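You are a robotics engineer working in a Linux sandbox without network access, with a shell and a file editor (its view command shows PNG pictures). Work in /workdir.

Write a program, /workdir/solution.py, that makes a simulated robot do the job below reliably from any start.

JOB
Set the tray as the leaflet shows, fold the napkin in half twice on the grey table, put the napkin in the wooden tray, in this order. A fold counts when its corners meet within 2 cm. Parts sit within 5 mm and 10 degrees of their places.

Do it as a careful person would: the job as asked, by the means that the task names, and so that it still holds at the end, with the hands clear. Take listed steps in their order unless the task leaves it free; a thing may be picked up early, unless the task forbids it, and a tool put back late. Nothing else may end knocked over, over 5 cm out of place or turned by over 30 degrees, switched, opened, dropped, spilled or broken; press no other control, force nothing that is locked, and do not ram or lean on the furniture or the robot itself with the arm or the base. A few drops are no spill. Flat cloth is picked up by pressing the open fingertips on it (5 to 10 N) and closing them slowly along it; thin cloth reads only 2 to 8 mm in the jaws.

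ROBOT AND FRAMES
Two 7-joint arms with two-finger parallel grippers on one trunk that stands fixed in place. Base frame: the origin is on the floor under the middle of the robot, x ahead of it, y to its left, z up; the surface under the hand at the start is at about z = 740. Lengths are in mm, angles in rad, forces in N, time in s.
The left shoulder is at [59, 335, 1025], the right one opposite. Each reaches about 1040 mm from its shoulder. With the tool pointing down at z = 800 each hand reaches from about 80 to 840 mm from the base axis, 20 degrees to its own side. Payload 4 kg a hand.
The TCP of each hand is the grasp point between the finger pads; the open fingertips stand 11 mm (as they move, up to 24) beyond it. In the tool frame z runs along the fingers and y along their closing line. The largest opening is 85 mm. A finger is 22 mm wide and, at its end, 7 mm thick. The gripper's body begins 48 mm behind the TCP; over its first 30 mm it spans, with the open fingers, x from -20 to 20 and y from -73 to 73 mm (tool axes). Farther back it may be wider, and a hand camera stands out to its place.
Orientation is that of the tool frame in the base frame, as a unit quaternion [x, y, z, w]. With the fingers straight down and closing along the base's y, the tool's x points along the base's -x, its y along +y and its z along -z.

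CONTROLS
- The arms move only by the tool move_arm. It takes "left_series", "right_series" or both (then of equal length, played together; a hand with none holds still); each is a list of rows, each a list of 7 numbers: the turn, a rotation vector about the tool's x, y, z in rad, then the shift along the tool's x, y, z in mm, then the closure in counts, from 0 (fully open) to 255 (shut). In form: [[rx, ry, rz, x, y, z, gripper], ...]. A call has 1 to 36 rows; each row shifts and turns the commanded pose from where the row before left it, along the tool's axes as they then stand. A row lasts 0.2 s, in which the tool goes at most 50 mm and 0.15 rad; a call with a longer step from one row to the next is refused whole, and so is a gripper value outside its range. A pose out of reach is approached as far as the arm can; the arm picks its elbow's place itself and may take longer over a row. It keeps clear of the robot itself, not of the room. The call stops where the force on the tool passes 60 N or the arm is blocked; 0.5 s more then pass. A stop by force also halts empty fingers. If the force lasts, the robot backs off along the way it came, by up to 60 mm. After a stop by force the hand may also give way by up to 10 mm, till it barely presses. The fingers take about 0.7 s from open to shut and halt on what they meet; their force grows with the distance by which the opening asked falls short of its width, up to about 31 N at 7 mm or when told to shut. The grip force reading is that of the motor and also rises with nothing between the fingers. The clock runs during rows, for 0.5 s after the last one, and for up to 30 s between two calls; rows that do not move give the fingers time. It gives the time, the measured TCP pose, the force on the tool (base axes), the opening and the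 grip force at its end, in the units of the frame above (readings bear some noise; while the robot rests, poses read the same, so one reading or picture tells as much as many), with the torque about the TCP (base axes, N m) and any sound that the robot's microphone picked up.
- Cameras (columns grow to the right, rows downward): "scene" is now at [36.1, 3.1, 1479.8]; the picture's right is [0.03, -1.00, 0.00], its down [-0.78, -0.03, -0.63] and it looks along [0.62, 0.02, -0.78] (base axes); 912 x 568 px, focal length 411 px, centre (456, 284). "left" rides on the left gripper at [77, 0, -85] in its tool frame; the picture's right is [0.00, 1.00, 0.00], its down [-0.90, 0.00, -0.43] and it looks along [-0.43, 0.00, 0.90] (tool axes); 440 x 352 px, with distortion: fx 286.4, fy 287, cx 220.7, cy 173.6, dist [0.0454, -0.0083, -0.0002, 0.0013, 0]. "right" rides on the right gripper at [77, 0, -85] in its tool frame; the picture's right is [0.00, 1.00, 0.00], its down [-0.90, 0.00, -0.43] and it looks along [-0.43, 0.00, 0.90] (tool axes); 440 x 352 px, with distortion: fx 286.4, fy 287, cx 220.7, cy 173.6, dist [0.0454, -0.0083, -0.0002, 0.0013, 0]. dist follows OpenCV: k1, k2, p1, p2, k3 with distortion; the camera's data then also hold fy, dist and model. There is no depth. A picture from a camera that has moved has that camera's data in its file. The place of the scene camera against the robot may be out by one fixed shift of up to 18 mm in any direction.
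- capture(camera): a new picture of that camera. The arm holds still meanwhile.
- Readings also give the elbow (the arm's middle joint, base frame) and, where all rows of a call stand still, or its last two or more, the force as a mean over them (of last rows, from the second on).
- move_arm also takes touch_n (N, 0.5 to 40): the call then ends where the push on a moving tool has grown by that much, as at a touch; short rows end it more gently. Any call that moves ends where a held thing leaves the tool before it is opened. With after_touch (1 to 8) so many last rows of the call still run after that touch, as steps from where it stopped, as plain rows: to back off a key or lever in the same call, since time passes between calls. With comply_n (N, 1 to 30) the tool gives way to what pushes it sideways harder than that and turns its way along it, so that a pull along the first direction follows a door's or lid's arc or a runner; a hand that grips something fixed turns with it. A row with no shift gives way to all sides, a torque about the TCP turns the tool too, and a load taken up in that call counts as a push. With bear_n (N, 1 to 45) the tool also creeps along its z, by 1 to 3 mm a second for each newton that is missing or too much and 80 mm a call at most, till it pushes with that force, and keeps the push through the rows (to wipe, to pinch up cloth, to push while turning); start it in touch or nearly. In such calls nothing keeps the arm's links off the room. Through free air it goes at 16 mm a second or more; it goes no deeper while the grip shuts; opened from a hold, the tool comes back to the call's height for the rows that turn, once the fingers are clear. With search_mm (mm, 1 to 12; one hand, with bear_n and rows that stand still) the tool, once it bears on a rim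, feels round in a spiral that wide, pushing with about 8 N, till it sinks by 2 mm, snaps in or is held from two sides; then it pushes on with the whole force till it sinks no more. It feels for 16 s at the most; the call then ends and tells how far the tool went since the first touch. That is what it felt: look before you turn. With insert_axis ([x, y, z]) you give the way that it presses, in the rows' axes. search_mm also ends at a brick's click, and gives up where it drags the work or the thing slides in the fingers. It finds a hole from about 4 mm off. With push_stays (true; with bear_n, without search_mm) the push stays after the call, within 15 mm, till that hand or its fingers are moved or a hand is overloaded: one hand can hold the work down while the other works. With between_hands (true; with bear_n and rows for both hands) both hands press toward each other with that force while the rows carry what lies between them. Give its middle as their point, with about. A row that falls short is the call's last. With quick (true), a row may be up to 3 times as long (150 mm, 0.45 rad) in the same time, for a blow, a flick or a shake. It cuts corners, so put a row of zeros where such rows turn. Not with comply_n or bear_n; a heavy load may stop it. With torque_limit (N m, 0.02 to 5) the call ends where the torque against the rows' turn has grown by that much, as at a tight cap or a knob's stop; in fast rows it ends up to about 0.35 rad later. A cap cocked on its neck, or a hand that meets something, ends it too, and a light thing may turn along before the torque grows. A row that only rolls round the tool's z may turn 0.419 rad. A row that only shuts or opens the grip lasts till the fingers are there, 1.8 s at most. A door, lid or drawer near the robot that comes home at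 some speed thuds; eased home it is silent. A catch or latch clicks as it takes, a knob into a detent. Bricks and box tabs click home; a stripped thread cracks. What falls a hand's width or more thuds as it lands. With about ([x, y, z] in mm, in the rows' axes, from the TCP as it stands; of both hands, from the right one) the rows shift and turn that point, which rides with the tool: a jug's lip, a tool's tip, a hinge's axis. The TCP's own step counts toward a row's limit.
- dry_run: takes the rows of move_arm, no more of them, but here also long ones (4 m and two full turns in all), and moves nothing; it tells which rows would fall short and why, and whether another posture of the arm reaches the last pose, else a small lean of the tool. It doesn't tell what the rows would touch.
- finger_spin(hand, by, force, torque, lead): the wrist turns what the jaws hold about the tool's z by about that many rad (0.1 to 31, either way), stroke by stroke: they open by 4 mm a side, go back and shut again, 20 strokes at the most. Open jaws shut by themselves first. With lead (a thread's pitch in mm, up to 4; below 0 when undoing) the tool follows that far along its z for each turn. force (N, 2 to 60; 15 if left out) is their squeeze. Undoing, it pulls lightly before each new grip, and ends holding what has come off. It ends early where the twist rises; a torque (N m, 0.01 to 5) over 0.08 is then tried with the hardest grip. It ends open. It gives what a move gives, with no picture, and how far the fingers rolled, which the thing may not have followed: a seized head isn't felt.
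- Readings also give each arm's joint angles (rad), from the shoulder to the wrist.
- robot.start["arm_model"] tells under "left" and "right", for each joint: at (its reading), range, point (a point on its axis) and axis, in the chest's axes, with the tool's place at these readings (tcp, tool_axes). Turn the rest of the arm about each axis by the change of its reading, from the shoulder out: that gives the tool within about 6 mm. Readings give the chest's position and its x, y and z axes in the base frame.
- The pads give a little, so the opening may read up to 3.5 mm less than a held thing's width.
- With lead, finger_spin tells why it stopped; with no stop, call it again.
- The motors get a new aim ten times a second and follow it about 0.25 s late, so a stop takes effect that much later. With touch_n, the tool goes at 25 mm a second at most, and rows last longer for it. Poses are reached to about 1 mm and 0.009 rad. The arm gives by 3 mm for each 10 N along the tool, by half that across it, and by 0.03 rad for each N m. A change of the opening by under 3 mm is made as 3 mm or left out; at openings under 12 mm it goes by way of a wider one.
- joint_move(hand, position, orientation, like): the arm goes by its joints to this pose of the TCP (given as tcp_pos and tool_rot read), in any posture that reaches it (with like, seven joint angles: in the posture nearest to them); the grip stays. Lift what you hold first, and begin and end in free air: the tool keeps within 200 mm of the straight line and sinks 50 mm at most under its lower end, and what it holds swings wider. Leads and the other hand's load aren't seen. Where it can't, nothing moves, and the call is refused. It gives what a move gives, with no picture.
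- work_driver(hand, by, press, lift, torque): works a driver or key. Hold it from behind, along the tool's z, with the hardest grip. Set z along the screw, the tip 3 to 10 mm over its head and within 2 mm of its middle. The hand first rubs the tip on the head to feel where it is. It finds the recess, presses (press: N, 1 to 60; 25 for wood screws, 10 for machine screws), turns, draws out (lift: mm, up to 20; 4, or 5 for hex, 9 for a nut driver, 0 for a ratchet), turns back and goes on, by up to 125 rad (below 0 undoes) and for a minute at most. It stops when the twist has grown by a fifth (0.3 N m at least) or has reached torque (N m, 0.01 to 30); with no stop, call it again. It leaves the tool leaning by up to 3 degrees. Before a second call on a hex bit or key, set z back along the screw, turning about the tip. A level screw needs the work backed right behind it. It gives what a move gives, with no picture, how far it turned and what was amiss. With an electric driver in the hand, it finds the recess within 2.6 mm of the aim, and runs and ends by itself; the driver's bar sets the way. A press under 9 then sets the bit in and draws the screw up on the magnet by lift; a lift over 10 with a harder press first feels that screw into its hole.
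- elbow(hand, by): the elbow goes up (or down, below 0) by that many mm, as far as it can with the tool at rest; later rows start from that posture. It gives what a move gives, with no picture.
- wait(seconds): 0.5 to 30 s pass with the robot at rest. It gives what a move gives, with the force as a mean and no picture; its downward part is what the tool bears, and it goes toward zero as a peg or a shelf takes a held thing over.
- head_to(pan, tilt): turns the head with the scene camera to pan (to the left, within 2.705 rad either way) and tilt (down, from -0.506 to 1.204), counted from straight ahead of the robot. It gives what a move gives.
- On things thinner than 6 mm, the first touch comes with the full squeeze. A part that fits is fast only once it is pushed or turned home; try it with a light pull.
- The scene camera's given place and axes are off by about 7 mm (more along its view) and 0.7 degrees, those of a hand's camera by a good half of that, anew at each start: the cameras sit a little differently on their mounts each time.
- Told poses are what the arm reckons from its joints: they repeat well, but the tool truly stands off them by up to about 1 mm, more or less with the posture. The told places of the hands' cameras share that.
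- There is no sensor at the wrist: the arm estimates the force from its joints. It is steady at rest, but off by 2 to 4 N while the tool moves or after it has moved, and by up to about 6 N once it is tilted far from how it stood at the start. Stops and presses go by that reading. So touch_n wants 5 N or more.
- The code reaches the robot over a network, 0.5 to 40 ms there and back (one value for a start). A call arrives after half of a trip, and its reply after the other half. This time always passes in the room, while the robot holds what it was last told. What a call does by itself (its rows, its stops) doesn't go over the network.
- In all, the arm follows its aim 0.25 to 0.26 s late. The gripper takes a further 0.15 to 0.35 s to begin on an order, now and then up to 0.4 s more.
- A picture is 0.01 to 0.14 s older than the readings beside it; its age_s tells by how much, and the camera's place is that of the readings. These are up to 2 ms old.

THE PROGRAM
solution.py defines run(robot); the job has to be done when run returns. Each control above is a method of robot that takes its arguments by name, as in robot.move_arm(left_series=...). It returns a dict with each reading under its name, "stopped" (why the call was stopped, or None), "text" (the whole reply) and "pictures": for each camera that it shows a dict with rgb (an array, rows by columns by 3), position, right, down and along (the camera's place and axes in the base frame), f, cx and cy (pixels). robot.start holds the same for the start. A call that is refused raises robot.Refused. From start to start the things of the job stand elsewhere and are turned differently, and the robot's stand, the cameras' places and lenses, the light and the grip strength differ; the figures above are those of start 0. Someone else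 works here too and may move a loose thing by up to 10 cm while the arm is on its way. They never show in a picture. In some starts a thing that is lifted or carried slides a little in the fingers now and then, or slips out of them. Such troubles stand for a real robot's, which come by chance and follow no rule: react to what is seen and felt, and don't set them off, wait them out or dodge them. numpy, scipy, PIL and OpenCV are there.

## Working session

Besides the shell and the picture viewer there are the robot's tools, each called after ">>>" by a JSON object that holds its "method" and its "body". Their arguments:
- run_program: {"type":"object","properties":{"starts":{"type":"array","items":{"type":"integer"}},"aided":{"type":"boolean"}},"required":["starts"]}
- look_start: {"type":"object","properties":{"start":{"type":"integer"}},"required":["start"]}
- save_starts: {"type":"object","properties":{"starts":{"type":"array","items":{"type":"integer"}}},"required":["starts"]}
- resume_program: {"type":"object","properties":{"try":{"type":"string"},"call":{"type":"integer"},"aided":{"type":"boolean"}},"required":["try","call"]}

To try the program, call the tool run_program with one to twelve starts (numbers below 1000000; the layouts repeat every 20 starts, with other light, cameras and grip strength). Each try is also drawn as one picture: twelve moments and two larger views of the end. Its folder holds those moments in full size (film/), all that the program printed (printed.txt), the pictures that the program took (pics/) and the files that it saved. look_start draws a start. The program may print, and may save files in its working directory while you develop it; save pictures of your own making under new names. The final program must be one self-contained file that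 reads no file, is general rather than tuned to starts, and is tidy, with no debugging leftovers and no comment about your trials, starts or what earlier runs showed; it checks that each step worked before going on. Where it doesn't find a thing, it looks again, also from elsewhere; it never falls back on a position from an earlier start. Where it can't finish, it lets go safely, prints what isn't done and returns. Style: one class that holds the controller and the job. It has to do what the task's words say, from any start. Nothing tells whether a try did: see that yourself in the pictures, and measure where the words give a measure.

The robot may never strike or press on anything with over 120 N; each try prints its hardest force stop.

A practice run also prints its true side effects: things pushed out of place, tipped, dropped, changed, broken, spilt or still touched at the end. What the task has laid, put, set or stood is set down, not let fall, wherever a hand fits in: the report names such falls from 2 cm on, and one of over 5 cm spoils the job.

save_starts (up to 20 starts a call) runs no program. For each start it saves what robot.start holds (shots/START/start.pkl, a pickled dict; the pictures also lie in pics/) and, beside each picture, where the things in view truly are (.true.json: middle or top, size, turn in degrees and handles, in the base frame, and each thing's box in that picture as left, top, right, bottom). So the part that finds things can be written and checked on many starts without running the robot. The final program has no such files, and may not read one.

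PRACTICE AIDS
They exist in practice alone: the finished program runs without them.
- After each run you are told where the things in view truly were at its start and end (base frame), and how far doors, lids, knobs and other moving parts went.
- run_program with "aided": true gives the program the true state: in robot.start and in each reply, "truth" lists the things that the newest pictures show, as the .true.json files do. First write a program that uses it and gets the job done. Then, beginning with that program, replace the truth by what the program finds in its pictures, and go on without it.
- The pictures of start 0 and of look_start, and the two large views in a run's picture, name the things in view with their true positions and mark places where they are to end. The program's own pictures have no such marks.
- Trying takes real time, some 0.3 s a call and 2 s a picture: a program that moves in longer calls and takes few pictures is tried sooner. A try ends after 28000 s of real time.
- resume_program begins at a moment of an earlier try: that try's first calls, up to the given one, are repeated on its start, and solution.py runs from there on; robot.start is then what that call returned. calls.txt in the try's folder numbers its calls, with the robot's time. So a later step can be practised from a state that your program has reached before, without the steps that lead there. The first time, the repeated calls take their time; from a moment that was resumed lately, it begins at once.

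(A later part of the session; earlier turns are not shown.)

View /workdir/view/a.png

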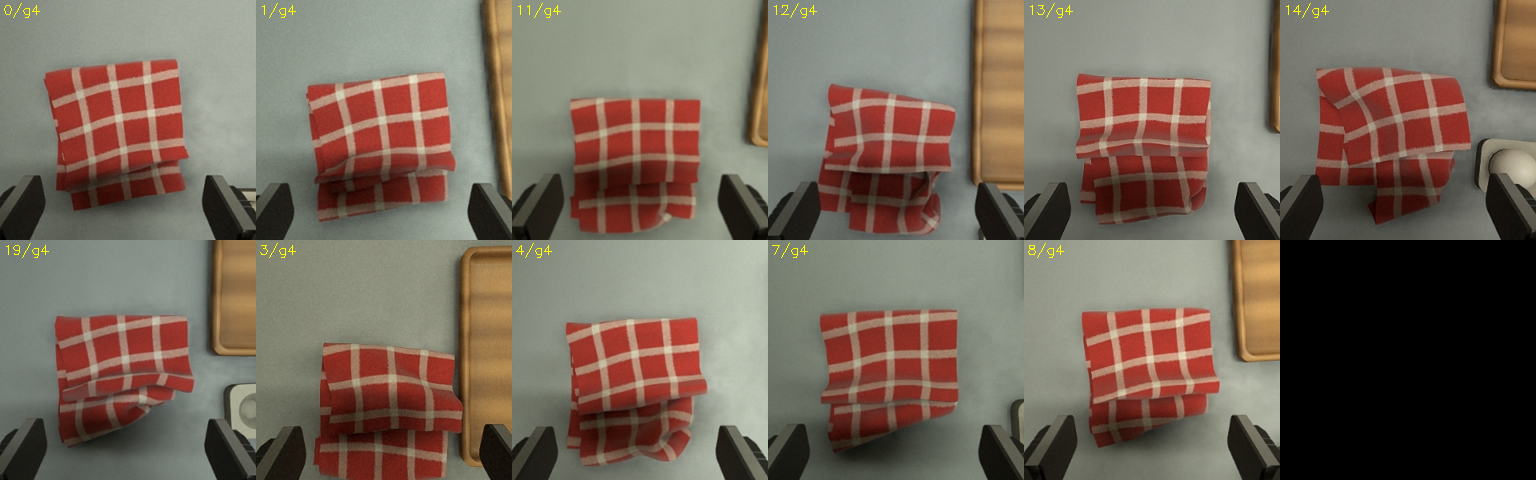

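```bash
cd /workdir; ls; ls tools exp; cat tools/base.py; cat tools/cloth.py
```

```text
exp
pics
runs
shots
solution.py
start0
tools
view
exp:
e1.py
e10.py
e11.py
e12.py
e13.py
e14.py
e15.py
e2.py
e3.py
e4.py
e5.py
e6.py
e7.py
e8.py
e9.py
j.py

tools:
base.py
cl.sh
cloth.py
crop.py
edge.py
hang.py
jay.py
logs.sh
mk.sh
mont.py
rect.py
rs.sh
sheet.py
st.py
import time, pickle, os
import numpy as np, cv2
from scipy.spatial.transform import Rotation as Rot
Z=np.array([0,0,1.0]); HS=('left','right')
SH={'left':np.array([59,335,1025.]),'right':np.array([59,-335,1025.])}
START=int(os.getcwd().split('start')[-1].split('_')[0]) if 'start' in os.getcwd() else 0
VAR=START//20
def log(*a):
    with open('log.txt','a') as f: print(*a,file=f)
def unit(v): v=np.array(v,float); return v/np.linalg.norm(v)
def head(v): return np.arctan2(v[1],v[0])
def wrap(a): return (a+np.pi)%(2*np.pi)-np.pi
def cnt(w): return float(np.clip(3*(85-w),0,255))
def tip(w): return 11+np.sqrt(56.8**2-(37-(85-w)/2)**2)-43
def tool(yaw, lean=0.0, side=0.0):
    c,s=np.cos(yaw),np.sin(yaw)
    return np.array([[c,s,0],[s,-c,0],[0,0,-1.0]])@Rot.from_rotvec([side,lean,0]).as_matrix()
def angles(R):
    up=R.T@-Z; ax=np.cross(up,Z); n=np.linalg.norm(ax)
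    rv=ax/n*np.arctan2(n,up[2]) if n>1e-9 else np.zeros(3)
    R0=R@Rot.from_rotvec(-rv).as_matrix()
    return np.array([head(R0[:,0]),rv[1],rv[0]])
def lean_to(R,d,a):
    return Rot.from_rotvec(unit(np.cross(Z,[d[0],d[1],0]))*a).as_matrix()@R
def reachable(h,p,R,lim=722):
    """lean R toward the shoulder just as far as needed"""
    for a in np.arange(0,1.0,0.02):
        R1=lean_to(R,SH[h]-p,a)
        if np.linalg.norm(p-309*R1[:,2]-SH[h])<lim: break
    return R1
class Halt(Exception): pass
class Base:
    def __init__(s, robot):
        s.r=robot; s.last=robot.start; s.grip={}; s.chunk=36; s.ey=0; s.loose=False
        for h in HS:
            w=s.last[h+'_gripper_width']; s.grip[h]=255 if s.last[h+'_gripper_force']>10 else cnt(w)
    def pose(s,h):
        return np.array(s.last[h+'_tcp_pos'],float), Rot.from_quat(s.last[h+'_tool_rot']).as_matrix()
    def state(s,h,p,R,g):
        a=angles(R); psi=head(p-SH[h]); a[0]=psi+wrap(a[0]-psi)
        return np.array([*p,*a,g])
    def move(s,step=25,turn=0.12,**kw):
        ways={h:kw.pop(h) for h in HS if h in kw}; st={}
        for h,way in ways.items():
            p,R=s.pose(h); g=s.grip[h]; st[h]=[s.state(h,p,R,g)]
            for w in way:
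                w=list(w)+[None]*3
                p=p if w[0] is None else np.array(w[0],float); R=R if w[1] is None else w[1]; g=g if w[2] is None else w[2]
                st[h].append(s.state(h,p,R,g))
            s.grip[h]=g
        rows={h:[] for h in ways}
        for i in range(len(next(iter(ways.values())))):
            k=1
            for h in ways:
                d=st[h][i+1]-st[h][i]; w=ways[h][i]
                k=max(k,int(np.ceil(max(np.linalg.norm(d[:3])/step,np.linalg.norm(d[3:6])/turn))),w[3] if len(w)>3 else 1)
            for h in ways:
                S=np.linspace(st[h][i],st[h][i+1],k+1)
                for a,b in zip(S,S[1:]):
                    Ra,Rb=tool(*a[3:6]),tool(*b[3:6])
                    rows[h].append([float(v) for v in (*Rot.from_matrix(Ra.T@Rb).as_rotvec(),*(Ra.T@(b[:3]-a[:3])),b[6])])
        n=len(next(iter(rows.values())))
        for i in range(0,n,s.chunk):
            s.last=s.r.move_arm(**{h+'_series':v[i:i+s.chunk] for h,v in rows.items()},**kw)
            s.ey=max(s.ey,s.last['left_elbow'][1])
            if s.last['stopped'] and 'left the tool' in s.last['stopped'] and (s.loose or min(s.grip[h] for h in ways)<200):
                log('  (left the tool)'); return s.move(step,turn,**ways,**kw)
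            if s.last['stopped']:
                log('  stopped:',s.last['stopped'][:150])
                if 'touch_n' not in kw: s.show('halt'); raise Halt()
                break
        for h in ways:
            e=np.linalg.norm(s.pose(h)[0]-st[h][-1][:3])
            if e>10 and not kw: log('  SHORT',h,np.round(s.pose(h)[0]-st[h][-1][:3]),[l[:160] for l in s.last['text'].split('\n') if 'row' in l])
        return s.last
    def go(s,h,*way,**kw): return s.move(**{h:way},**kw)
    def show(s,tag='',hs=HS,q=False):
        L=s.last
        ey,s.ey=s.ey,0
        log(tag,'t',L['clock'],'EY%.0f'%ey,*[f"{h[0]} {np.round(L[h+'_tcp_pos']).astype(int).tolist()} Fz{L[h+'_force'][2]} w{L[h+'_gripper_width']} ey{L[h+'_elbow'][1]:.0f}"+(f" q{np.round(L[h+'_joint angles'],1).tolist()}" if q else '') for h in hs])
    def snap(s,cam,tag):
        r=s.r.capture(camera=cam); pic=r['pictures'][cam]
        pickle.dump(dict(pic=pic,last={k:v for k,v in s.last.items() if k!='pictures'},truth=r.get('truth')),open(tag+'.pkl','wb'))
        cv2.imwrite(tag+'.png',pic['rgb'][:,:,::-1])
        return r
    def truth(s,name,r=None):
        return [t for t in (r or s.r.start)['truth'] if t['name']==name]
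def nap(b,tag,cam='scene',quiet=False):
    r=b.snap(cam,tag); n=[t for t in r['truth'] if t['name']=='napkin']
    if n:
        C=np.array(n[0]['own_corners'])
        if not quiet: log(tag,str(C.astype(int).tolist()).replace(' ',''),'top',n[0]['top_z'],'open',n[0]['lies_open'],*['d%d%d %.0f'%(i,j,np.linalg.norm(C[i]-C[j])) for i,j in((0,1),(3,2),(0,3),(1,2),(0,2),(1,3)) if np.linalg.norm(C[i]-C[j])<70])
        return C
def run(robot):
    t=time.time(); b=Base(robot)
    try: main(b)
    except Halt: pass
    log('real',round(time.time()-t)); robot.head_to(pan=-2.5,tilt=-0.3)
def pinch(b,hs,w,f=7,scoop=None,slow=False):
    al=lambda *w,**kw: b.move(**{h:w for h in hs},**kw)
    al((None,None,None,5),bear_n=f)
    end=5 if slow else 13; ws=list(np.linspace(w,end,int((w-end)//4)+1))+[3]; way={}
    for h in hs:
        way[h]=[]; p=b.pose(h)[0]
        for x0,x in zip(ws,ws[1:]):
            if scoop is not None: p=p+scoop*(x0-x)/2*(0.6 if x==3 else 1); way[h].append((p,None,None,1))
            way[h].append((None,None,cnt(x) if x>3 else 255,1))
        way[h].append((None,None,None,2))
    b.move(**way,bear_n=f)
GHOST=False; TZ=740
def flat(v): return np.array([v[0],v[1],0.0])
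def perp(v): return np.array([-v[1],v[0],0.0])
def along(a): return np.array([np.cos(a),np.sin(a),0.0])
def tilted(R,l):
    return Rot.from_rotvec(np.cross(Z,flat(l))).as_matrix()@R
def reach(h,pt,R0,l=(0,0,0),d=None,lim=712,w=0):
    """pose for fingertip point pt"""
    d=unit(flat(SH[h]-pt) if d is None else d)
    for a in np.arange(0,1.2,0.02):
        R=tilted(R0,np.array(l,float)+a*d)
        p=pt-tip(w)*R[:,2]
        if np.linalg.norm(p-309*R[:,2]-SH[h])<lim: break
    return p,R
def posture(h,p,R):
    W=p-309*R[:,2]-SH[h]; d=min(np.linalg.norm(W),733); az=head(W); sg=1 if h=='right' else -1
    q2=np.arctan2(np.hypot(*W[:2]),W[2])-np.arccos((420.8**2+d*d-314.3**2)/(2*420.8*d)); q4=np.arccos((d*d-420.8**2-314.3**2)/(2*420.8*314.3))
    a,q6,g=(Rot.from_euler('ZY',[az,q2+q4]).inv()*Rot.from_matrix(R)).as_euler('ZYZ')
    if abs(a)>2.2: a,q6,g=wrap(a+np.pi),-q6,g+np.pi
    return [float(x) for x in (sg*az,q2,0,q4,-sg*a,q6,sg*wrap(np.pi-g))]
def swing(b,h,p,R,g=None):
    p=np.array(p,float); like=posture(h,p,R)
    b.last=b.r.joint_move(hand=h,position=p.tolist(),orientation=Rot.from_matrix(R).as_quat().tolist(),like=like)
    if b.last['stopped']: log('  stopped: swing',b.last['stopped']); raise Halt()
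    d=np.array(b.last[h+'_joint angles'])-like
    if abs(d).max()>0.25: log('  like',h,np.round(like,1),np.round(d,1))
    if g is not None and abs(g-b.grip[h])>5: b.go(h,(None,None,g,1))
def park(b,*hs):
    for h in hs: swing(b,h,[740,SH[h][1],1140],tool(0,0.95))
def lid_away(b):
    c=np.array(b.truth('mustard lid')[0]['centre']); t=b.truth('breakfast tray')[0]; a=np.radians(t['yaw'])
    jobs=[(c,752,np.array(t['centre'])+along(a)*135,773,12)]
    for e in b.truth('boiled egg'):
        if e['centre'][2]<770 and e['centre'][1]>100: jobs.append((np.array(e['centre']),755,np.array(t['centre'])+along(a)*58+perp(along(a))*5,765,43))
    for c,z,q,zq,w in jobs:
        R=tool(head(c-SH['right']),0.3); p=np.array([c[0],c[1],z])-tip(w)*R[:,2]
        b.go('right',(p+Z*80,R,cnt(w+25)),(p,),(None,None,cnt(w-8),4),(p+Z*100,),step=35)
        R=tool(0,0.3); p=np.array([q[0],q[1],zq])-tip(w)*R[:,2]
        b.go('right',(p+Z*80,R),(p,),(None,None,cnt(w+25),4),(p+Z*100,),step=35)
    aside(b); b.show('lid')
def aside(b):
    swing(b,'right',[450,-250,950],tool(0,0.2))
def order(C):
    """near-right, far-right, far-left, near-left indices"""
    d=C-C.mean(0); i=int(np.argmin(d[:,0]+d[:,1])); o=np.argsort(wrap(np.arctan2(d[:,1],d[:,0])-head(d[i])+0.1)%(2*np.pi)); return o
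def predrag(b,K,goal,yaw):
    c=flat(K.mean(0)); a0=head(K[1]+K[2]-K[0]-K[3]); best=None; w=50; h='left'
    for r in [(-125,y) for y in range(-110,70,10)]+[(x,-125) for x in range(-110,30,10)]:
        at=lambda c,a:c+r[0]*along(a)+r[1]*perp(along(a)); d=at(goal,yaw)-at(c,a0); a=a0
        for i in range(10): a+=np.cross(at(0,a),d/10)[2]/(116**2+r[0]**2+r[1]**2)
        cost=abs(a-yaw)-0.1*unit(at(0,a0))@unit(d)
        if best is None or cost<best[0]: best=cost,r,at(c,a0),d,a
    _,r,m,d,a=best; m=m+TZ*Z; log('drag',r,d.round(),np.degrees([a0,a]).round())
    p,R=reach(h,m+Z*8,tool(a0),w=w)
    swing(b,h,p+Z*110,R,cnt(w)); b.go(h,(p,),(None,None,None,1),step=35)
    b.go(h,(None,None,None,4),bear_n=6); g=b.pose(h)[0]+d
    b.go(h,(g,Rot.from_rotvec(Z*(a-a0)).as_matrix()@R),step=10,turn=0.03,bear_n=6); b.show('dragged')
    b.go(h,(g+Z*110,))
def take(b,tag,P,R0,L,w,f,D={},**kw):
    G={}
    for h in HS:
        p,R=reach(h,P[h]+Z*7,R0[h],L[h],D.get(h),w=w); G[h]=(p+Z*11*abs(R[2,0]),R)
    swing(b,'left',G['left'][0]+Z*100,G['left'][1])
    p,R=G['right']; swing(b,'right',p+[0,-130,120],R)
    b.move(left=[(G['left'][0]+Z*30,None,cnt(w)),(G['left'][0],),(None,None,None,1)],right=[(p+Z*40,None,cnt(w)),(p,),(None,None,None,1)])
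    if not GHOST: pinch(b,HS,w,f,**kw)
    b.show(tag+' shut %s'%[round(float(np.arccos(-G[h][1][2,2])),2) for h in HS])
def path(b,P,R0,L,u,pts,D={},**kw):
    b.move(**{h:[reach(h,P[h]+u*s+Z*z,R0[h],L[h]+u*(a[h] if isinstance(a,dict) else a),D.get(h)) for s,z,a in pts] for h in HS},**kw)
def lay(b,tag,P,R0,L,u,H,end,back,D={},lean=0.25,a0=0):
    path(b,P,R0,L,u,[(20-back,H,a0),(70-back,H-35,a0),(end-20,22,lean),(end,8,lean)],D,step=12); b.show(tag+' down')
    b.move(**{h:[(None,None,cnt(30),1)] for h in HS})
    path(b,P,R0,L,u,[(end+20,50,lean),(end+20,90,lean)],D,step=20)
def gaps(tag,C,pairs,u,v):
    log(tag,'GAP',*['%d%d(u%+.0f v%+.0f)%.0f'%(i,j,(C[i]-C[j])@u,(C[i]-C[j])@v,np.linalg.norm(C[i]-C[j])) for i,j in pairs])
def view(b,tag,c):
    if b.pose('right')[0][1]>-200:
        p,R=b.pose('right'); b.go('right',(p+[0,-120,40],),step=40); aside(b)
    swing(b,'left',*reach('left',np.array([min(c[0],680)-20,min(c[1],280),880]),tool(0,0.44)),0); b.show(tag+' view')
    return nap(b,tag,'left')
def fold1(b,C,o,w=45,f=8,bias=0,share=0):
    K=C[o]; near=(K[0]+K[3])/2; far=(K[1]+K[2])/2; v=unit(flat(far-near)); m=(near+far)/2; half=np.linalg.norm(far-near)/2
    v=unit(v*(1-share)+share*unit(perp(K[0]+K[1]-K[2]-K[3]))); u=-perp(v); near,far=m-v*half,m+v*half
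    P={'right':flat(near)+v*15+TZ*Z+u*bias,'left':flat(far)-v*15+TZ*Z+u*bias}
    R0={'right':tool(head(v)),'left':tool(head(v))}; L={'left':np.zeros(3),'right':np.zeros(3)}
    take(b,'f1',P,R0,L,w,f,D={'right':-v,'left':-v})
    P={'right':P['right']-v*2,'left':P['left']+v*2}; H=152-w/2; a=dict(left=0.1,right=0.55)
    path(b,P,R0,L,u,[(0,30,dict(left=0,right=0.15)),(0,H+25,a),(-75,H+25,a)],step=15); b.show('f1 up')
    if not GHOST: nap(b,'f1up',quiet=True)
    lay(b,'f1',P,R0,L,u,H,112,75,a0=a)
    C1=view(b,'f1end',(near+far)/2+u*50)
    if GHOST: C1=C.copy(); C1[o[[0,3]]]=near-u*18; C1[o[[1,2]]]=far-u*18
    gaps('f1',C1[o],((0,3),(1,2)),u,v)
    return C1
def fold2(b,C,o,w=50,f=9,ins=16,ln=0.2,bias=0,insr=None,slow=False):
    K=C[o]; near=(K[0]+K[3])/2; far=(K[1]+K[2])/2; u=unit(flat(near-far)); v=-perp(u); m=flat(near+far)/2+TZ*Z+u*bias
    P={'left':m-v*ins,'right':m-v*(149-(insr or 16))}
    R0={'left':tool(head(v)),'right':tool(head(-v))}; L={'left':v*ln,'right':-v*ln}
    take(b,'f2',P,R0,L,w,f,slow=slow,D={'left':v,'right':-v})
    P={'right':P['right']-v*2,'left':P['left']+v*2}; H=152-w/2
    path(b,P,R0,L,u,[(0,30,0),(0,H+25,0),(-95,H+25,0)],step=15); b.show('f2 up')
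    if not GHOST: nap(b,'f2up',quiet=True)
    lay(b,'f2',P,R0,L,u,H,92,95)
    C1=view(b,'f2end',m-v*75+u*30)
    if GHOST: C1=C*0+m-u*40
    gaps('f2',C1[o],((0,3),(1,2),(0,1),(3,2),(0,2),(3,1)),u,v)
    return C1,u,v
def carry(b,C,o,u,v,t,w=45,f=8,ins=17,out=6,scoop=True,far=False,ln=0.2,slow=False):
    K=flat(C.mean(0))+TZ*Z; m=K+u*(148+out-w/2) if not far else K-u*(out+4-w/2)
    P={'left':m-v*ins,'right':m-v*(149-17)}
    R0={'left':tool(head(v)),'right':tool(head(-v))}; L={'left':v*ln,'right':-v*ln}
    take(b,'c',P,R0,L,w,f,scoop=(u if far else -u) if scoop else None,slow=slow,D={'left':v,'right':-v})
    H=148+out-w+6 if scoop else 148+out-w/2-8
    path(b,P,R0,L,u,[(-20,30,0),(-80,H+10,0),(-80,H+100,0)] if not far else [(20,30,0),(60,H+10,0),(60,H+100,0)],step=15); b.show('c up')
    if not GHOST: nap(b,'cup',quiet=True)
    c=flat(t['top'])+Z*(TZ+8); X=along(np.radians(t['yaw'])); v2=X*np.sign(X[1]); u2=perp(v2)
    c=c-X*8; half=np.linalg.norm(P['left']-P['right'])/2+2
    P={'left':c+v2*half-u2*70,'right':c-v2*half-u2*70}; R0={'left':tool(head(v2)),'right':tool(head(-v2))}
    L={'left':v2*(0.1 if X[1]>0 else 0.3),'right':-v2*(0.3 if X[1]>0 else 0.05)}
    D={'left':u2+0.5*v2,'right':u2}
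    path(b,P,R0,L,u2,[(40,H+92,0),(-10,H+25,0)],D,step=20); b.show('c over')
    if not GHOST: nap(b,'cover',quiet=True)
    lay(b,'c',P,R0,L,u2,H,H+8,15,D)
    p,R=b.pose('left'); b.go('left',(p+[0,100,60],),step=40); swing(b,'left',[500,250,1000],tool(0,0.3))
    swing(b,'right',*reach('right',c+Z*140+u2*20,tool(0,0.44)),0); b.show('c end')
    if GHOST: return
    C=nap(b,'cend','right'); gaps('c',C[o],((0,3),(1,2),(0,1),(3,2),(0,2),(3,1)),u2,v2); log('corner at',np.round([(C.mean(0)-c)@u2,(C.mean(0)-c)@v2]))
def prepare(b,C,front,hy):
    o=order(C); K=C[o]; near=(K[0]+K[3])/2; yaw=0.04
    y=min(near[1],hy+165); x=max(front+20,min(near[0],59-15+np.sqrt(695**2-(y+335)**2))); goal=np.array([x,y,0]); log('goal',goal.round(),'from',near.round())
    v=along(yaw); c=goal+v*152; predrag(b,K,c,yaw)
    C1=view(b,'n1',c)
    if GHOST: C1=C.copy(); C1[o]=[c+151*(i*v+j*perp(v)) for i,j in((-1,-1),(1,-1),(1,1),(-1,1))]
    return C1,o
def begin(b):
    park(b,'left'); aside(b); b.show('park',q=True); lid_away(b)
    return prepare(b,nap(b,'n0'),b.truth('grey table')[0]['top'][0]-345,b.truth('pulp holder')[0]['centre'][1]+70)
def order_of(run):
    d=pickle.load(open(f'/workdir/runs/{run}/n0.pkl','rb')); return order(np.array([t for t in d['truth'] if t['name']=='napkin'][0]['own_corners']))

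def carry1(b,C,o,u,v,t,mid,w=45,f=8,out=6):
    h='right'; K=flat(C.mean(0))+TZ*Z; d=u if mid else unit(u-v); Ln=148 if mid else 205
    m=K+d*(Ln+out-w/2)-(v*74 if mid else 0); R0=tool(head(perp(d)*np.sign(perp(d)[0]+0.01*(-perp(d)[1])))) if not mid else tool(head(-v))
    park(b,'left'); ax=flat(R0[:,0]); p,R=reach(h,m+Z*7,R0,d=ax*np.sign(ax@(SH[h]-m)),w=w)
    swing(b,h,p+Z*100,R); b.go(h,(p+Z*30,None,cnt(w)),(p,),(None,None,None,1)); pinch(b,[h],w,f); b.show('c shut')
    H=Ln+out-w/2-8; pt=lambda P,R0,d,s,z,a:reach(h,P+d*s+Z*z,R0,d*a)
    b.go(h,pt(m,R0,d,-20,30,0),pt(m,R0,d,-Ln*0.6,H+10,0),pt(m,R0,d,-Ln*0.6,H+90,0),step=15); b.snap('scene','cup')
    c=flat(t['top'])+Z*(TZ+8); X=along(np.radians(t['yaw'])); v2=X*np.sign(X[1]); u2=perp(v2); d2=u2 if mid else unit(u2-v2)
    R2=Rot.from_rotvec(Z*wrap(head(d2)-head(d))).as_matrix()@R0; P=c-d2*(Ln/2-4)
    b.go(h,pt(P,R2,d2,40,H+85,0),pt(P,R2,d2,-10,H+25,0),step=20); b.snap('scene','cover')
    b.go(h,*[pt(P,R2,d2,*x) for x in [(5,H,0),(55,H-35,0),(H-12,22,0.25),(H+8,8,0.25)]],step=12)
    b.go(h,(None,None,cnt(30),1)); b.go(h,pt(P,R2,d2,H+28,50,0.25),pt(P,R2,d2,H+28,110,0.25),step=20)
    swing(b,h,*reach(h,c+Z*140+u2*20,tool(0,0.44)),0); nap(b,'cend',h)
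def jog(b,C,u,v,tag,depth=20):
    h='left'; K=flat(C.mean(0))+TZ*Z; d=unit(u-v); m=K+d*depth; p,R=reach(h,m+Z*7,tool(head(d)),w=85)
    swing(b,h,p+Z*100,R,0); b.go(h,(p,),(None,None,None,1)); b.go(h,(None,None,None,5),bear_n=5)
    b.go(h,*[(None,None,cnt(x),1) for x in np.arange(80,2*(depth+11)-12,-4)],bear_n=5); b.snap(h,tag+'in')
    b.go(h,(b.pose(h)[0]+Z*100,)); return view(b,tag,K+d*100)

def rel(C,o):
    C=C[o]; return ' '.join('%d,%d'%tuple(x[:2]) for x in (C-C[0])[1:])+' M%d'%max(np.linalg.norm(a-c) for a in C for c in C)
def hang1(b,tag,o,m,d,H,back,end,w=45,f=8,h='left',flip=False,lean=0.25,**kw):
    R0=tool(head(-perp(d))+(np.pi if flip else 0)); ax=flat(R0[:,0]); p,R=reach(h,m+Z*7,R0,d=ax*np.sign(ax@(SH[h]-m)),w=w)
    swing(b,h,p+Z*100,R); b.go(h,(p+Z*30,None,cnt(w)),(p,),(None,None,None,1)); pinch(b,[h],w,f,**kw); wd=b.last[h+'_gripper_width']
    pt=lambda s,z,a:reach(h,m+d*s+Z*z,R0,d*a)
    b.go(h,*([pt(0,30,0),pt(0,H+25,0)] if tag=='f2' else [pt(-20,30,0),pt(-90,H+5,0)]),pt(-back,H+25,0),(None,None,None,3),step=15)
    Ch=nap(b,tag+'up',quiet=True); wd2=b.last[h+'_gripper_width']
    b.go(h,*[pt(*x) for x in [(20-back,H,0),(70-back,H-35,0),(end-20,22,lean),(end,8,lean)]],step=12)
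    b.go(h,(None,None,cnt(30),1)); b.go(h,pt(end+20,50,lean),pt(end+20,90,lean),step=20)
    C=view(b,tag+'end',m+d*(end-60))
    if Ch is not None:
        K=Ch[o]; hs=' '.join('%d,%d'%(x[2],x[1]) for x in (K-K[0])[1:])
    else: hs='?'
    log('RES',tag,'w%.0f/%.0f'%(wd,wd2),'hang',hs,'->',rel(C,o))
    return C

def fold1r(b,C,o,w=45,f=8):
    K=C[o]; near=(K[0]+K[3])/2; far=(K[1]+K[2])/2; v=unit(flat(far-near)); u=perp(v)
    P={'right':flat(near)+v*15+TZ*Z,'left':flat(far)-v*15+TZ*Z}
    R0={h:tool(head(v)) for h in HS}; L={h:np.zeros(3) for h in HS}
    take(b,'f1',P,R0,L,w,f,D={'right':-v,'left':-v})
    P={'right':P['right']-v*2,'left':P['left']+v*2}; H=152-w/2; a=dict(left=-0.1,right=-0.4); e=dict(left=0.2,right=0.0); D={'right':-v,'left':-v}
    path(b,P,R0,L,u,[(0,30,dict(left=0,right=-0.15)),(-20,H+25,a),(-160,H+30,a),(-140,H,a),(-90,H-35,a),(7,22,e),(27,8,e)],D,step=13); b.show('f1 down')
    b.move(**{h:[(None,None,cnt(30),1)] for h in HS})
    path(b,P,R0,L,u,[(40,50,e),(30,90,a)],D,step=20)
    return view(b,'f1end',(near+far)/2-u*30)
def fold2r(b,C,o,w=50,f=9,ins=16,ln=0.2,bias=0,bo=0,insc=16,wc=None,**kw):
    K=C[o]; near=(K[0]+K[3])/2; far=(K[1]+K[2])/2; u=unit(flat(near-far)); v=-perp(u); m=flat(near+far)/2+TZ*Z
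    P={'right':m+v*ins-u*bo,'left':m+v*(149-insc)-u*bias}
    R0={'left':tool(head(v)),'right':tool(head(-v))}; L={'left':v*ln,'right':-v*ln}
    take(b,'f2',P,R0,L,w,f,D={'left':v,'right':-v},**kw); ws='w%.0f/%.0f'%tuple(b.last[h+'_gripper_width'] for h in HS); b.snap('right','f2grip')
    P={'right':m+v*(ins-2),'left':m+v*(151-insc)}; H=152-w/2; end=min(92,m[0]-470); back=H+60-end
    path(b,P,R0,L,u,[(0,30,0),(0,H+25,0),(-back,H+25,0)],step=15); b.show('f2 up')
    nap(b,'f2up',quiet=True)
    lay(b,'f2',P,R0,L,u,H,end,back,lean=0.15)
    C1=view(b,'f2end',m+v*75+u*(end-60)); log('RES f2',ws,rel(C1,o))
    return C1,u,v
def two_stage(b,C,o,u,v,ins=18,tw=0.0,w=42,lift=50,tag='a'):
    K=flat(C.mean(0))+TZ*Z; m=K+u*(148+6-w/2); ln=0.2 if ins<25 else 0.3
    h='left'; P=m+v*(149-ins); R0=tool(head(v)); p,R=reach(h,P+Z*7,R0,v*ln,w=w)
    swing(b,h,p+Z*100,R); b.go(h,(p+Z*30,None,cnt(w)),(p,),(None,None,None,1)); pinch(b,[h],w,8)
    P=P-u*38; b.go(h,reach(h,P+u*15+Z*25,R0,v*ln),reach(h,P+Z*lift,R0,v*(ln+tw)),step=12)
    g='right'; Q=m+v*14-u*38; Rg=tool(head(-v)); p,R=reach(g,Q+Z*22,Rg,-v*0.35,d=-v,w=0)
    swing(b,g,p+[0,-130,130],R); b.go(g,(p-R[:,2]*70,None,cnt(70))); b.snap(g,tag+'0')
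    b.go(g,(p,),step=15); b.snap(g,tag+'1'); b.go(g,(None,None,cnt(14),1),(None,None,255,1)); b.snap(g,tag+'2')
    b.go(h,(None,None,cnt(50),1)); b.snap(h,tag+'3'); P=m+v*133-u*38; b.go(h,reach(h,P+Z*22,R0,v*0.2),step=12); b.go(h,(None,None,cnt(14),1),(None,None,255,1)); b.snap(h,tag+'4')
    ws='w%.0f/%.0f'%tuple(b.last[h+'_gripper_width'] for h in HS)
    P={'left':P,'right':Q}; R0={'left':R0,'right':Rg}; L={'left':v*0.2,'right':-v*0.35}; H=108
    path(b,P,R0,L,u,[(-60,H,0),(-130,H+25,0)],{'right':-v},step=15); nap(b,tag+'up',quiet=True)
    lay(b,tag,P,R0,L,u,H,0,H+50,{'right':-v},lean=0.15)
    C1=view(b,tag+'end',K+v*75+u*75); log('RES',tag,ws,rel(C1,o)); return C1
```

```bash
cd /workdir; cat tools/edge.py; cat tools/rect.py; cat tools/crop.py; cat tools/rs.sh; cat tools/mk.sh; ls shots/0 shots/0/pics; python3 -c "
import json;d=json.load(open('shots/0/pics/000_scene.true.json'));print(json.dumps(d)[:5000])"
```

```text
X=np.array([1.0,0,0]); Y=np.array([0,1.0,0])
def corners(b):
    n=[t for t in b.last.get('truth',[]) if t['name']=='napkin']
    return np.array(n[0]['own_corners'],float) if n else None
def edge_pose(E,R,w,n):
    y=R[:,1]*np.sign(R[:,1]@n); return E-tip(w)*R[:,2]-y*w/2,R
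def fold1b(b,C,o,front,y0,over=30,w=45,f=8,gam=0.0,bias=0):
    K=C[o]; right=(K[0]+K[1])/2; left=(K[3]+K[2])/2; u=unit(flat(left-right)); v=-perp(u)
    P={'right':flat(right)+u*15+v*bias+TZ*Z,'left':flat(left)-u*15+v*bias+TZ*Z}; D={'right':-u,'left':-u}
    R0={'right':tool(head(u)),'left':tool(head(-u))}; L={"right":-u*0,"left":np.zeros(3)}
    take(b,'f1',P,R0,L,w,f,D=D); H=152-w/2; span=np.linalg.norm(P['left']-P['right'])+4
    path(b,P,R0,L,v,[(0,30,0),(0,H+25,dict(left=0.2,right=0))],D,step=15)
    u=along(np.pi/2-gam); v=-perp(u); a=np.array([front,y0+13,TZ]); P={'right':a,'left':a+u*span}; D={'right':-u,'left':-u}
    R0={'right':tool(head(u)),'left':tool(head(-u))}; L={"right":-u*0,"left":np.zeros(3)}; r=H-over; A=lambda x:dict(left=0.35,right=x)
    path(b,P,R0,L,v,[(-12,H+25,A(0))],D,step=18); b.show('f1 up'); b.snap('scene','f1up')
    path(b,P,R0,L,v,[(-12,r+8,A(0))]+[(-10+(r+10)*np.sin(t),8+r*np.cos(t),A(0.25*t/1.57)) for t in np.linspace(0.3,1.57,5)],D,step=12); b.show('f1 down')
    b.move(**{h:[(None,None,cnt(30),1)] for h in HS})
    path(b,P,R0,L,v,[(r+20,50,A(0.25)),(r+20,90,A(0.1))],D,step=20)
    C1=view(b,'f1end',a+u*130+v*40); gaps('f1',C1[o],((0,1),(3,2)),u,v); log('over',front-C1[o][:,0])
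    return C1
def overhang(c,front):
    x=front-c[0]; z=max(TZ+1-c[2],0); return x if x<0 else np.hypot(x,z)*(1+0.08*min(z/30,1))
def shift(b,m,d,w=70,h='left'):
    p,R=reach(h,m+Z*14,tool(0),w=w); q,_=reach(h,m+d+Z*14,tool(0),w=w)
    swing(b,h,p+Z*100,R); b.go(h,(p,None,cnt(w)),(None,None,None,1),step=30); b.go(h,(None,None,None,5),bear_n=5); g=b.pose(h)[0]+d
    b.go(h,(g,),step=8,bear_n=5); b.go(h,(g+Z*100,))
def to_edge(b,C,o,front,ids,off,want=26):
    for i in range(3):
        K=C[o]; ov=np.mean([overhang(K[j],front) for j in ids]); log('overhang',round(ov),K[ids].tolist())
        if abs(ov-want)<4: break
        m=np.array([front-ov+85,K[ids,1].mean()+off,TZ]); shift(b,m,X*(ov-want)); C=view(b,'e%d'%i,m)
    return C
def clamp(b,c,front,tag,th=0.9,yaw=0.2,w=64,depth=26,out=16):
    """right hand takes the overhanging corner c by its faces"""
    h='right'; d=along(np.pi/2-yaw); R=tilted(tool(head(perp(d))),-d*th); n=-Z
    E=np.array([front-out,c[1]+depth,TZ]); at=lambda s,z,w1=w:edge_pose(E+d*s+Z*z,R,w1,n)
    swing(b,h,at(-50,90)[0],R); b.go(h,(*at(-55,-5),cnt(w)),at(-55,-38),step=20); b.snap(h,tag+'0')
    b.go(h,at(-6,-38),step=12); b.snap(h,tag+'1')
    b.go(h,at(0,-2),step=8); b.snap(h,tag+'2')
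    ws=[w,48,32,16]
    b.go(h,*[x for w1 in ws[1:] for x in (at(0,-2,w1),(None,None,cnt(w1),1))],(None,None,255,1)); b.snap(h,tag+'3'); b.show(tag+' shut',[h])
    p,R=b.pose(h); log('in hand',np.round((corners(b)-p)@R-[0,0,tip(0)]).tolist())
    return p+tip(0)*R[:,2],R
def fold2b(b,C,o,front,shift=45):
    K=C[o]; c=(K[0]+K[1])/2; e=(K[3]+K[2])/2; u=unit(flat(e-c)); v=-perp(u); c=flat(c)+TZ*Z; c[0]=front-np.mean([overhang(k,front) for k in K[:2]]); e[0]=front-np.mean([overhang(k,front) for k in K[2:]]); u=unit(flat(e-c)); v=-perp(u)
    h='left'; w=45; Pl=c+u*20+v*(151+6-w/2); Rl=tool(head(u)); p,R=reach(h,Pl+Z*7,Rl,u*0.15,w=w); swing(b,h,p+Z*130+v*30,R)
    Pr,Rr=clamp(b,c,front,'k')
    b.go(h,(p+Z*30,None,cnt(w)),(p,),(None,None,None,1)); pinch(b,[h],w,8); b.show('f2 shut'); b.snap(h,'k4'); Pr=flat(Pr)+TZ*Z
    def way(pts,dx=0,dy=0,**kw):
        b.move(right=[(Pr+u*(s+dy)+v*(x+dx)+Z*z-tip(0)*Rr[:,2],Rr) for x,s,z in pts],left=[reach('left',Pl+u*(s+dy)+v*(x+dx)+Z*z,Rl,u*0.15) for x,s,z in pts],**kw)
    x=50; s0=shift
    way([(10,5,30),(x,40,110),(x,50,200),(x,s0-60,305)],step=18); b.snap('scene','s0'); b.show('hang'); log(corners(b)[o])
    way([(x,s0-50,278),(x,s0-5,245),(x,s0+75,170),(x,s0+135,125),(x,s0+85,112)],step=14); b.snap('scene','s1'); b.snap('right','s2')
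    K=corners(b)[o]; t=(K[2]+K[3])/2-c; log('target',t@v,t@u); x=t@v; s0=t@u
    way([(x,s0+35,80),(x,s0+8,40),(x,s0,12)],step=12); b.snap('right','s3'); log(corners(b)[o]); b.show('down')
    p,R=b.pose('right'); E=p+tip(0)*R[:,2]
    b.move(right=[edge_pose(E,R,20,-Z),(None,None,cnt(20),1),edge_pose(E-u*40+Z*5,R,20,-Z),edge_pose(E-u*50+Z*60,R,20,-Z)],left=[(None,None,None,1)]*4,step=10)
    p,R=b.pose('left'); b.go('left',(None,None,cnt(30),1),(p+v*20+Z*45,),(p+v*20+Z*90,),step=15)
    C1=view(b,'f2end',c+u*(s0+75)+v*(x+60)); log('RES f2',rel(C1,o)); return C1
import numpy as np, cv2, pickle
def project(pic,P):
    P=np.asarray(P,float); d=P-np.array(pic['position'])
    x=d@np.array(pic['right']); y=d@np.array(pic['down']); z=d@np.array(pic['along'])
    x=x/z;y=y/z
    if 'dist' in pic and pic['dist'] is not None:
        k1,k2,p1,p2,k3=pic['dist']; r2=x*x+y*y; k=1+k1*r2+k2*r2**2+k3*r2**3
        x,y=x*k+2*p1*x*y+p2*(r2+2*x*x), y*k+p1*(r2+2*y*y)+2*p2*x*y
    return np.stack([pic['f']*x+pic['cx'],pic.get('fy',pic['f'])*y+pic['cy']],-1)
def rect(pic,c,yaw,z,xr,yr,s):
    a,b=np.meshgrid(np.arange(xr[0],xr[1],1/s),np.arange(yr[1],yr[0],-1/s))
    co,si=np.cos(yaw),np.sin(yaw)
    P=np.stack([c[0]+co*a-si*b,c[1]+si*a+co*b,np.full_like(a,z)],-1)
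    uv=project(pic,P).astype(np.float32)
    return cv2.remap(pic['rgb'],uv[...,0]-0.5,uv[...,1]-0.5,cv2.INTER_CUBIC)
import sys,glob; sys.path.insert(0,'/workdir/tools')
from mont import mont
import cv2,os
cols=int(sys.argv[1]); sc=float(sys.argv[2]); x0,y0,x1,y1=map(int,sys.argv[3].split(',')); ims=[]
for g in sys.argv[4:]:
    for f in sorted(glob.glob('/workdir/runs/'+g+'.png')):
        i=cv2.resize(cv2.imread(f)[y0:y1,x0:x1],None,fx=sc,fy=sc,interpolation=cv2.INTER_CUBIC); cv2.putText(i,f.split('start')[-1][:-4],(3,14),0,0.45,(0,255,255),1); ims.append(i)
cv2.imwrite('/workdir/view/a.png',mont(ims,cols))
#!/bin/bash
for d in /workdir/runs/$1_*; do echo "$(grep -h PAR $d/log.txt | cut -c5-) s${d##*start} $(grep -hE 'RES|stopped|Error|SHORT' $d/log.txt | sed 's/RES/|/' | cut -c1-${2:-110} | tr '\n' ' ') $(grep -h Error $d/printed.txt | tail -1)"; done | sort
#!/bin/bash
cat /workdir/tools/base.py /workdir/tools/cloth.py /workdir/tools/edge.py $1 > /workdir/solution.py
shots/0:
pics
start.pkl

shots/0/pics:
000_left.json
000_left.png
000_left.true.json
000_right.json
000_right.png
000_right.true.json
000_scene.json
000_scene.png
000_scene.true.json
{"time_s": 0.0, "things": [{"name": "breakfast tray", "centre": [717.0, -252.0, 751.0], "size": [380.0, 230.0, 22.0], "yaw": 100.0, "tilt": 0, "foot_top_z": [740.0, 762.0], "box": [490, 213, 674, 301]}, {"name": "egg cup", "centre": [463.0, -140.0, 758.0], "size": [48.0, 48.0, 36.0], "yaw": 90.0, "tilt": 0, "foot_top_z": [740.0, 776.0], "box": [530, 327, 555, 355]}, {"name": "boiled egg", "centre": [499.0, 12.0, 772.0], "size": [43.0, 43.0, 56.0], "yaw": 90.0, "tilt": 0, "foot_top_z": [744.0, 800.0], "box": [455, 310, 476, 333]}, {"name": "egg cup", "centre": [531.0, -153.0, 758.0], "size": [48.0, 48.0, 36.0], "yaw": 90.0,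 "tilt": 0, "foot_top_z": [740.0, 776.0], "box": [533, 300, 557, 327]}, {"name": "boiled egg", "centre": [499.0, -62.0, 772.0], "size": [43.0, 43.0, 56.0], "yaw": 90.0, "tilt": 0, "foot_top_z": [744.0, 800.0], "box": [491, 311, 512, 334]}, {"name": "egg spoon", "centre": [493.0, -227.0, 748.0], "size": [22.0, 105.0, 16.0], "yaw": -84.0, "tilt": 0, "foot_top_z": [740.0, 756.0], "box": [571, 312, 592, 357]}, {"name": "egg spoon", "centre": [472.0, -289.0, 748.0], "size": [22.0, 105.0, 16.0], "yaw": 102.0, "tilt": 0, "foot_top_z": [740.0, 756.0], "box": [600, 319, 628, 366]}, {"name": "salt pot", "centre": [469.0, -373.0, 768.0], "size": [30.0, 30.0, 57.0], "yaw": -24.0, "tilt": 0, "foot_top_z": [740.0, 797.0], "box": [647, 326, 672, 352]}, {"name": "pepper pot", "centre": [415.0, -359.0, 768.0], "size": [30.0, 30.0, 57.0], "yaw": 13.0, "tilt": 0, "foot_top_z": [740.0, 797.0], "box": [647, 350, 674, 377]}, {"name": "mustard pot", "centre": [536.0, -370.0, 757.0], "size": [35.0, 35.0, 34.0], "yaw": -4.0, "tilt": 0, "foot_top_z": [740.0, 774.0], "box": [638, 303, 659, 324]}, {"name": "mustard lid", "centre": [480.0, 159.0, 754.0], "size": [35.0, 35.0, 28.0], "yaw": 70.0, "tilt": 0, "foot_top_z": [740.0, 768.0], "box": [386, 326, 403, 342]}, {"name": "napkin", "centre": [710.0, 268.0, 740.0], "corners": [[528.0, 395.0, 741.0], [582.0, 97.0, 741.0], [882.0, 146.0, 741.0], [827.0, 444.0, 741.0]], "top_z": 742.0, "own_corners": [[528.0, 395.0, 741.0], [582.0, 97.0, 741.0], [882.0, 146.0, 741.0], [827.0, 444.0, 741.0]], "lies_open": 1.0, "box": [289, 207, 428, 314]}, {"name": "grey table", "top": [747.0, 34.0, 740.0], "size": [907.0, 690.0], "yaw": 90.0}, {"name": "wooden tray", "top": [731.0, -330.0, 748.0], "size": [202.0, 212.0], "yaw": 100.0}, {"name": "pulp holder", "centre":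 [499.0, -25.0, 749.0], "size": [132.0, 60.0, 18.0], "yaw": 90.0, "tilt": 0, "foot_top_z": [740.0, 758.0], "box": [451, 313, 516, 343]}]}
```

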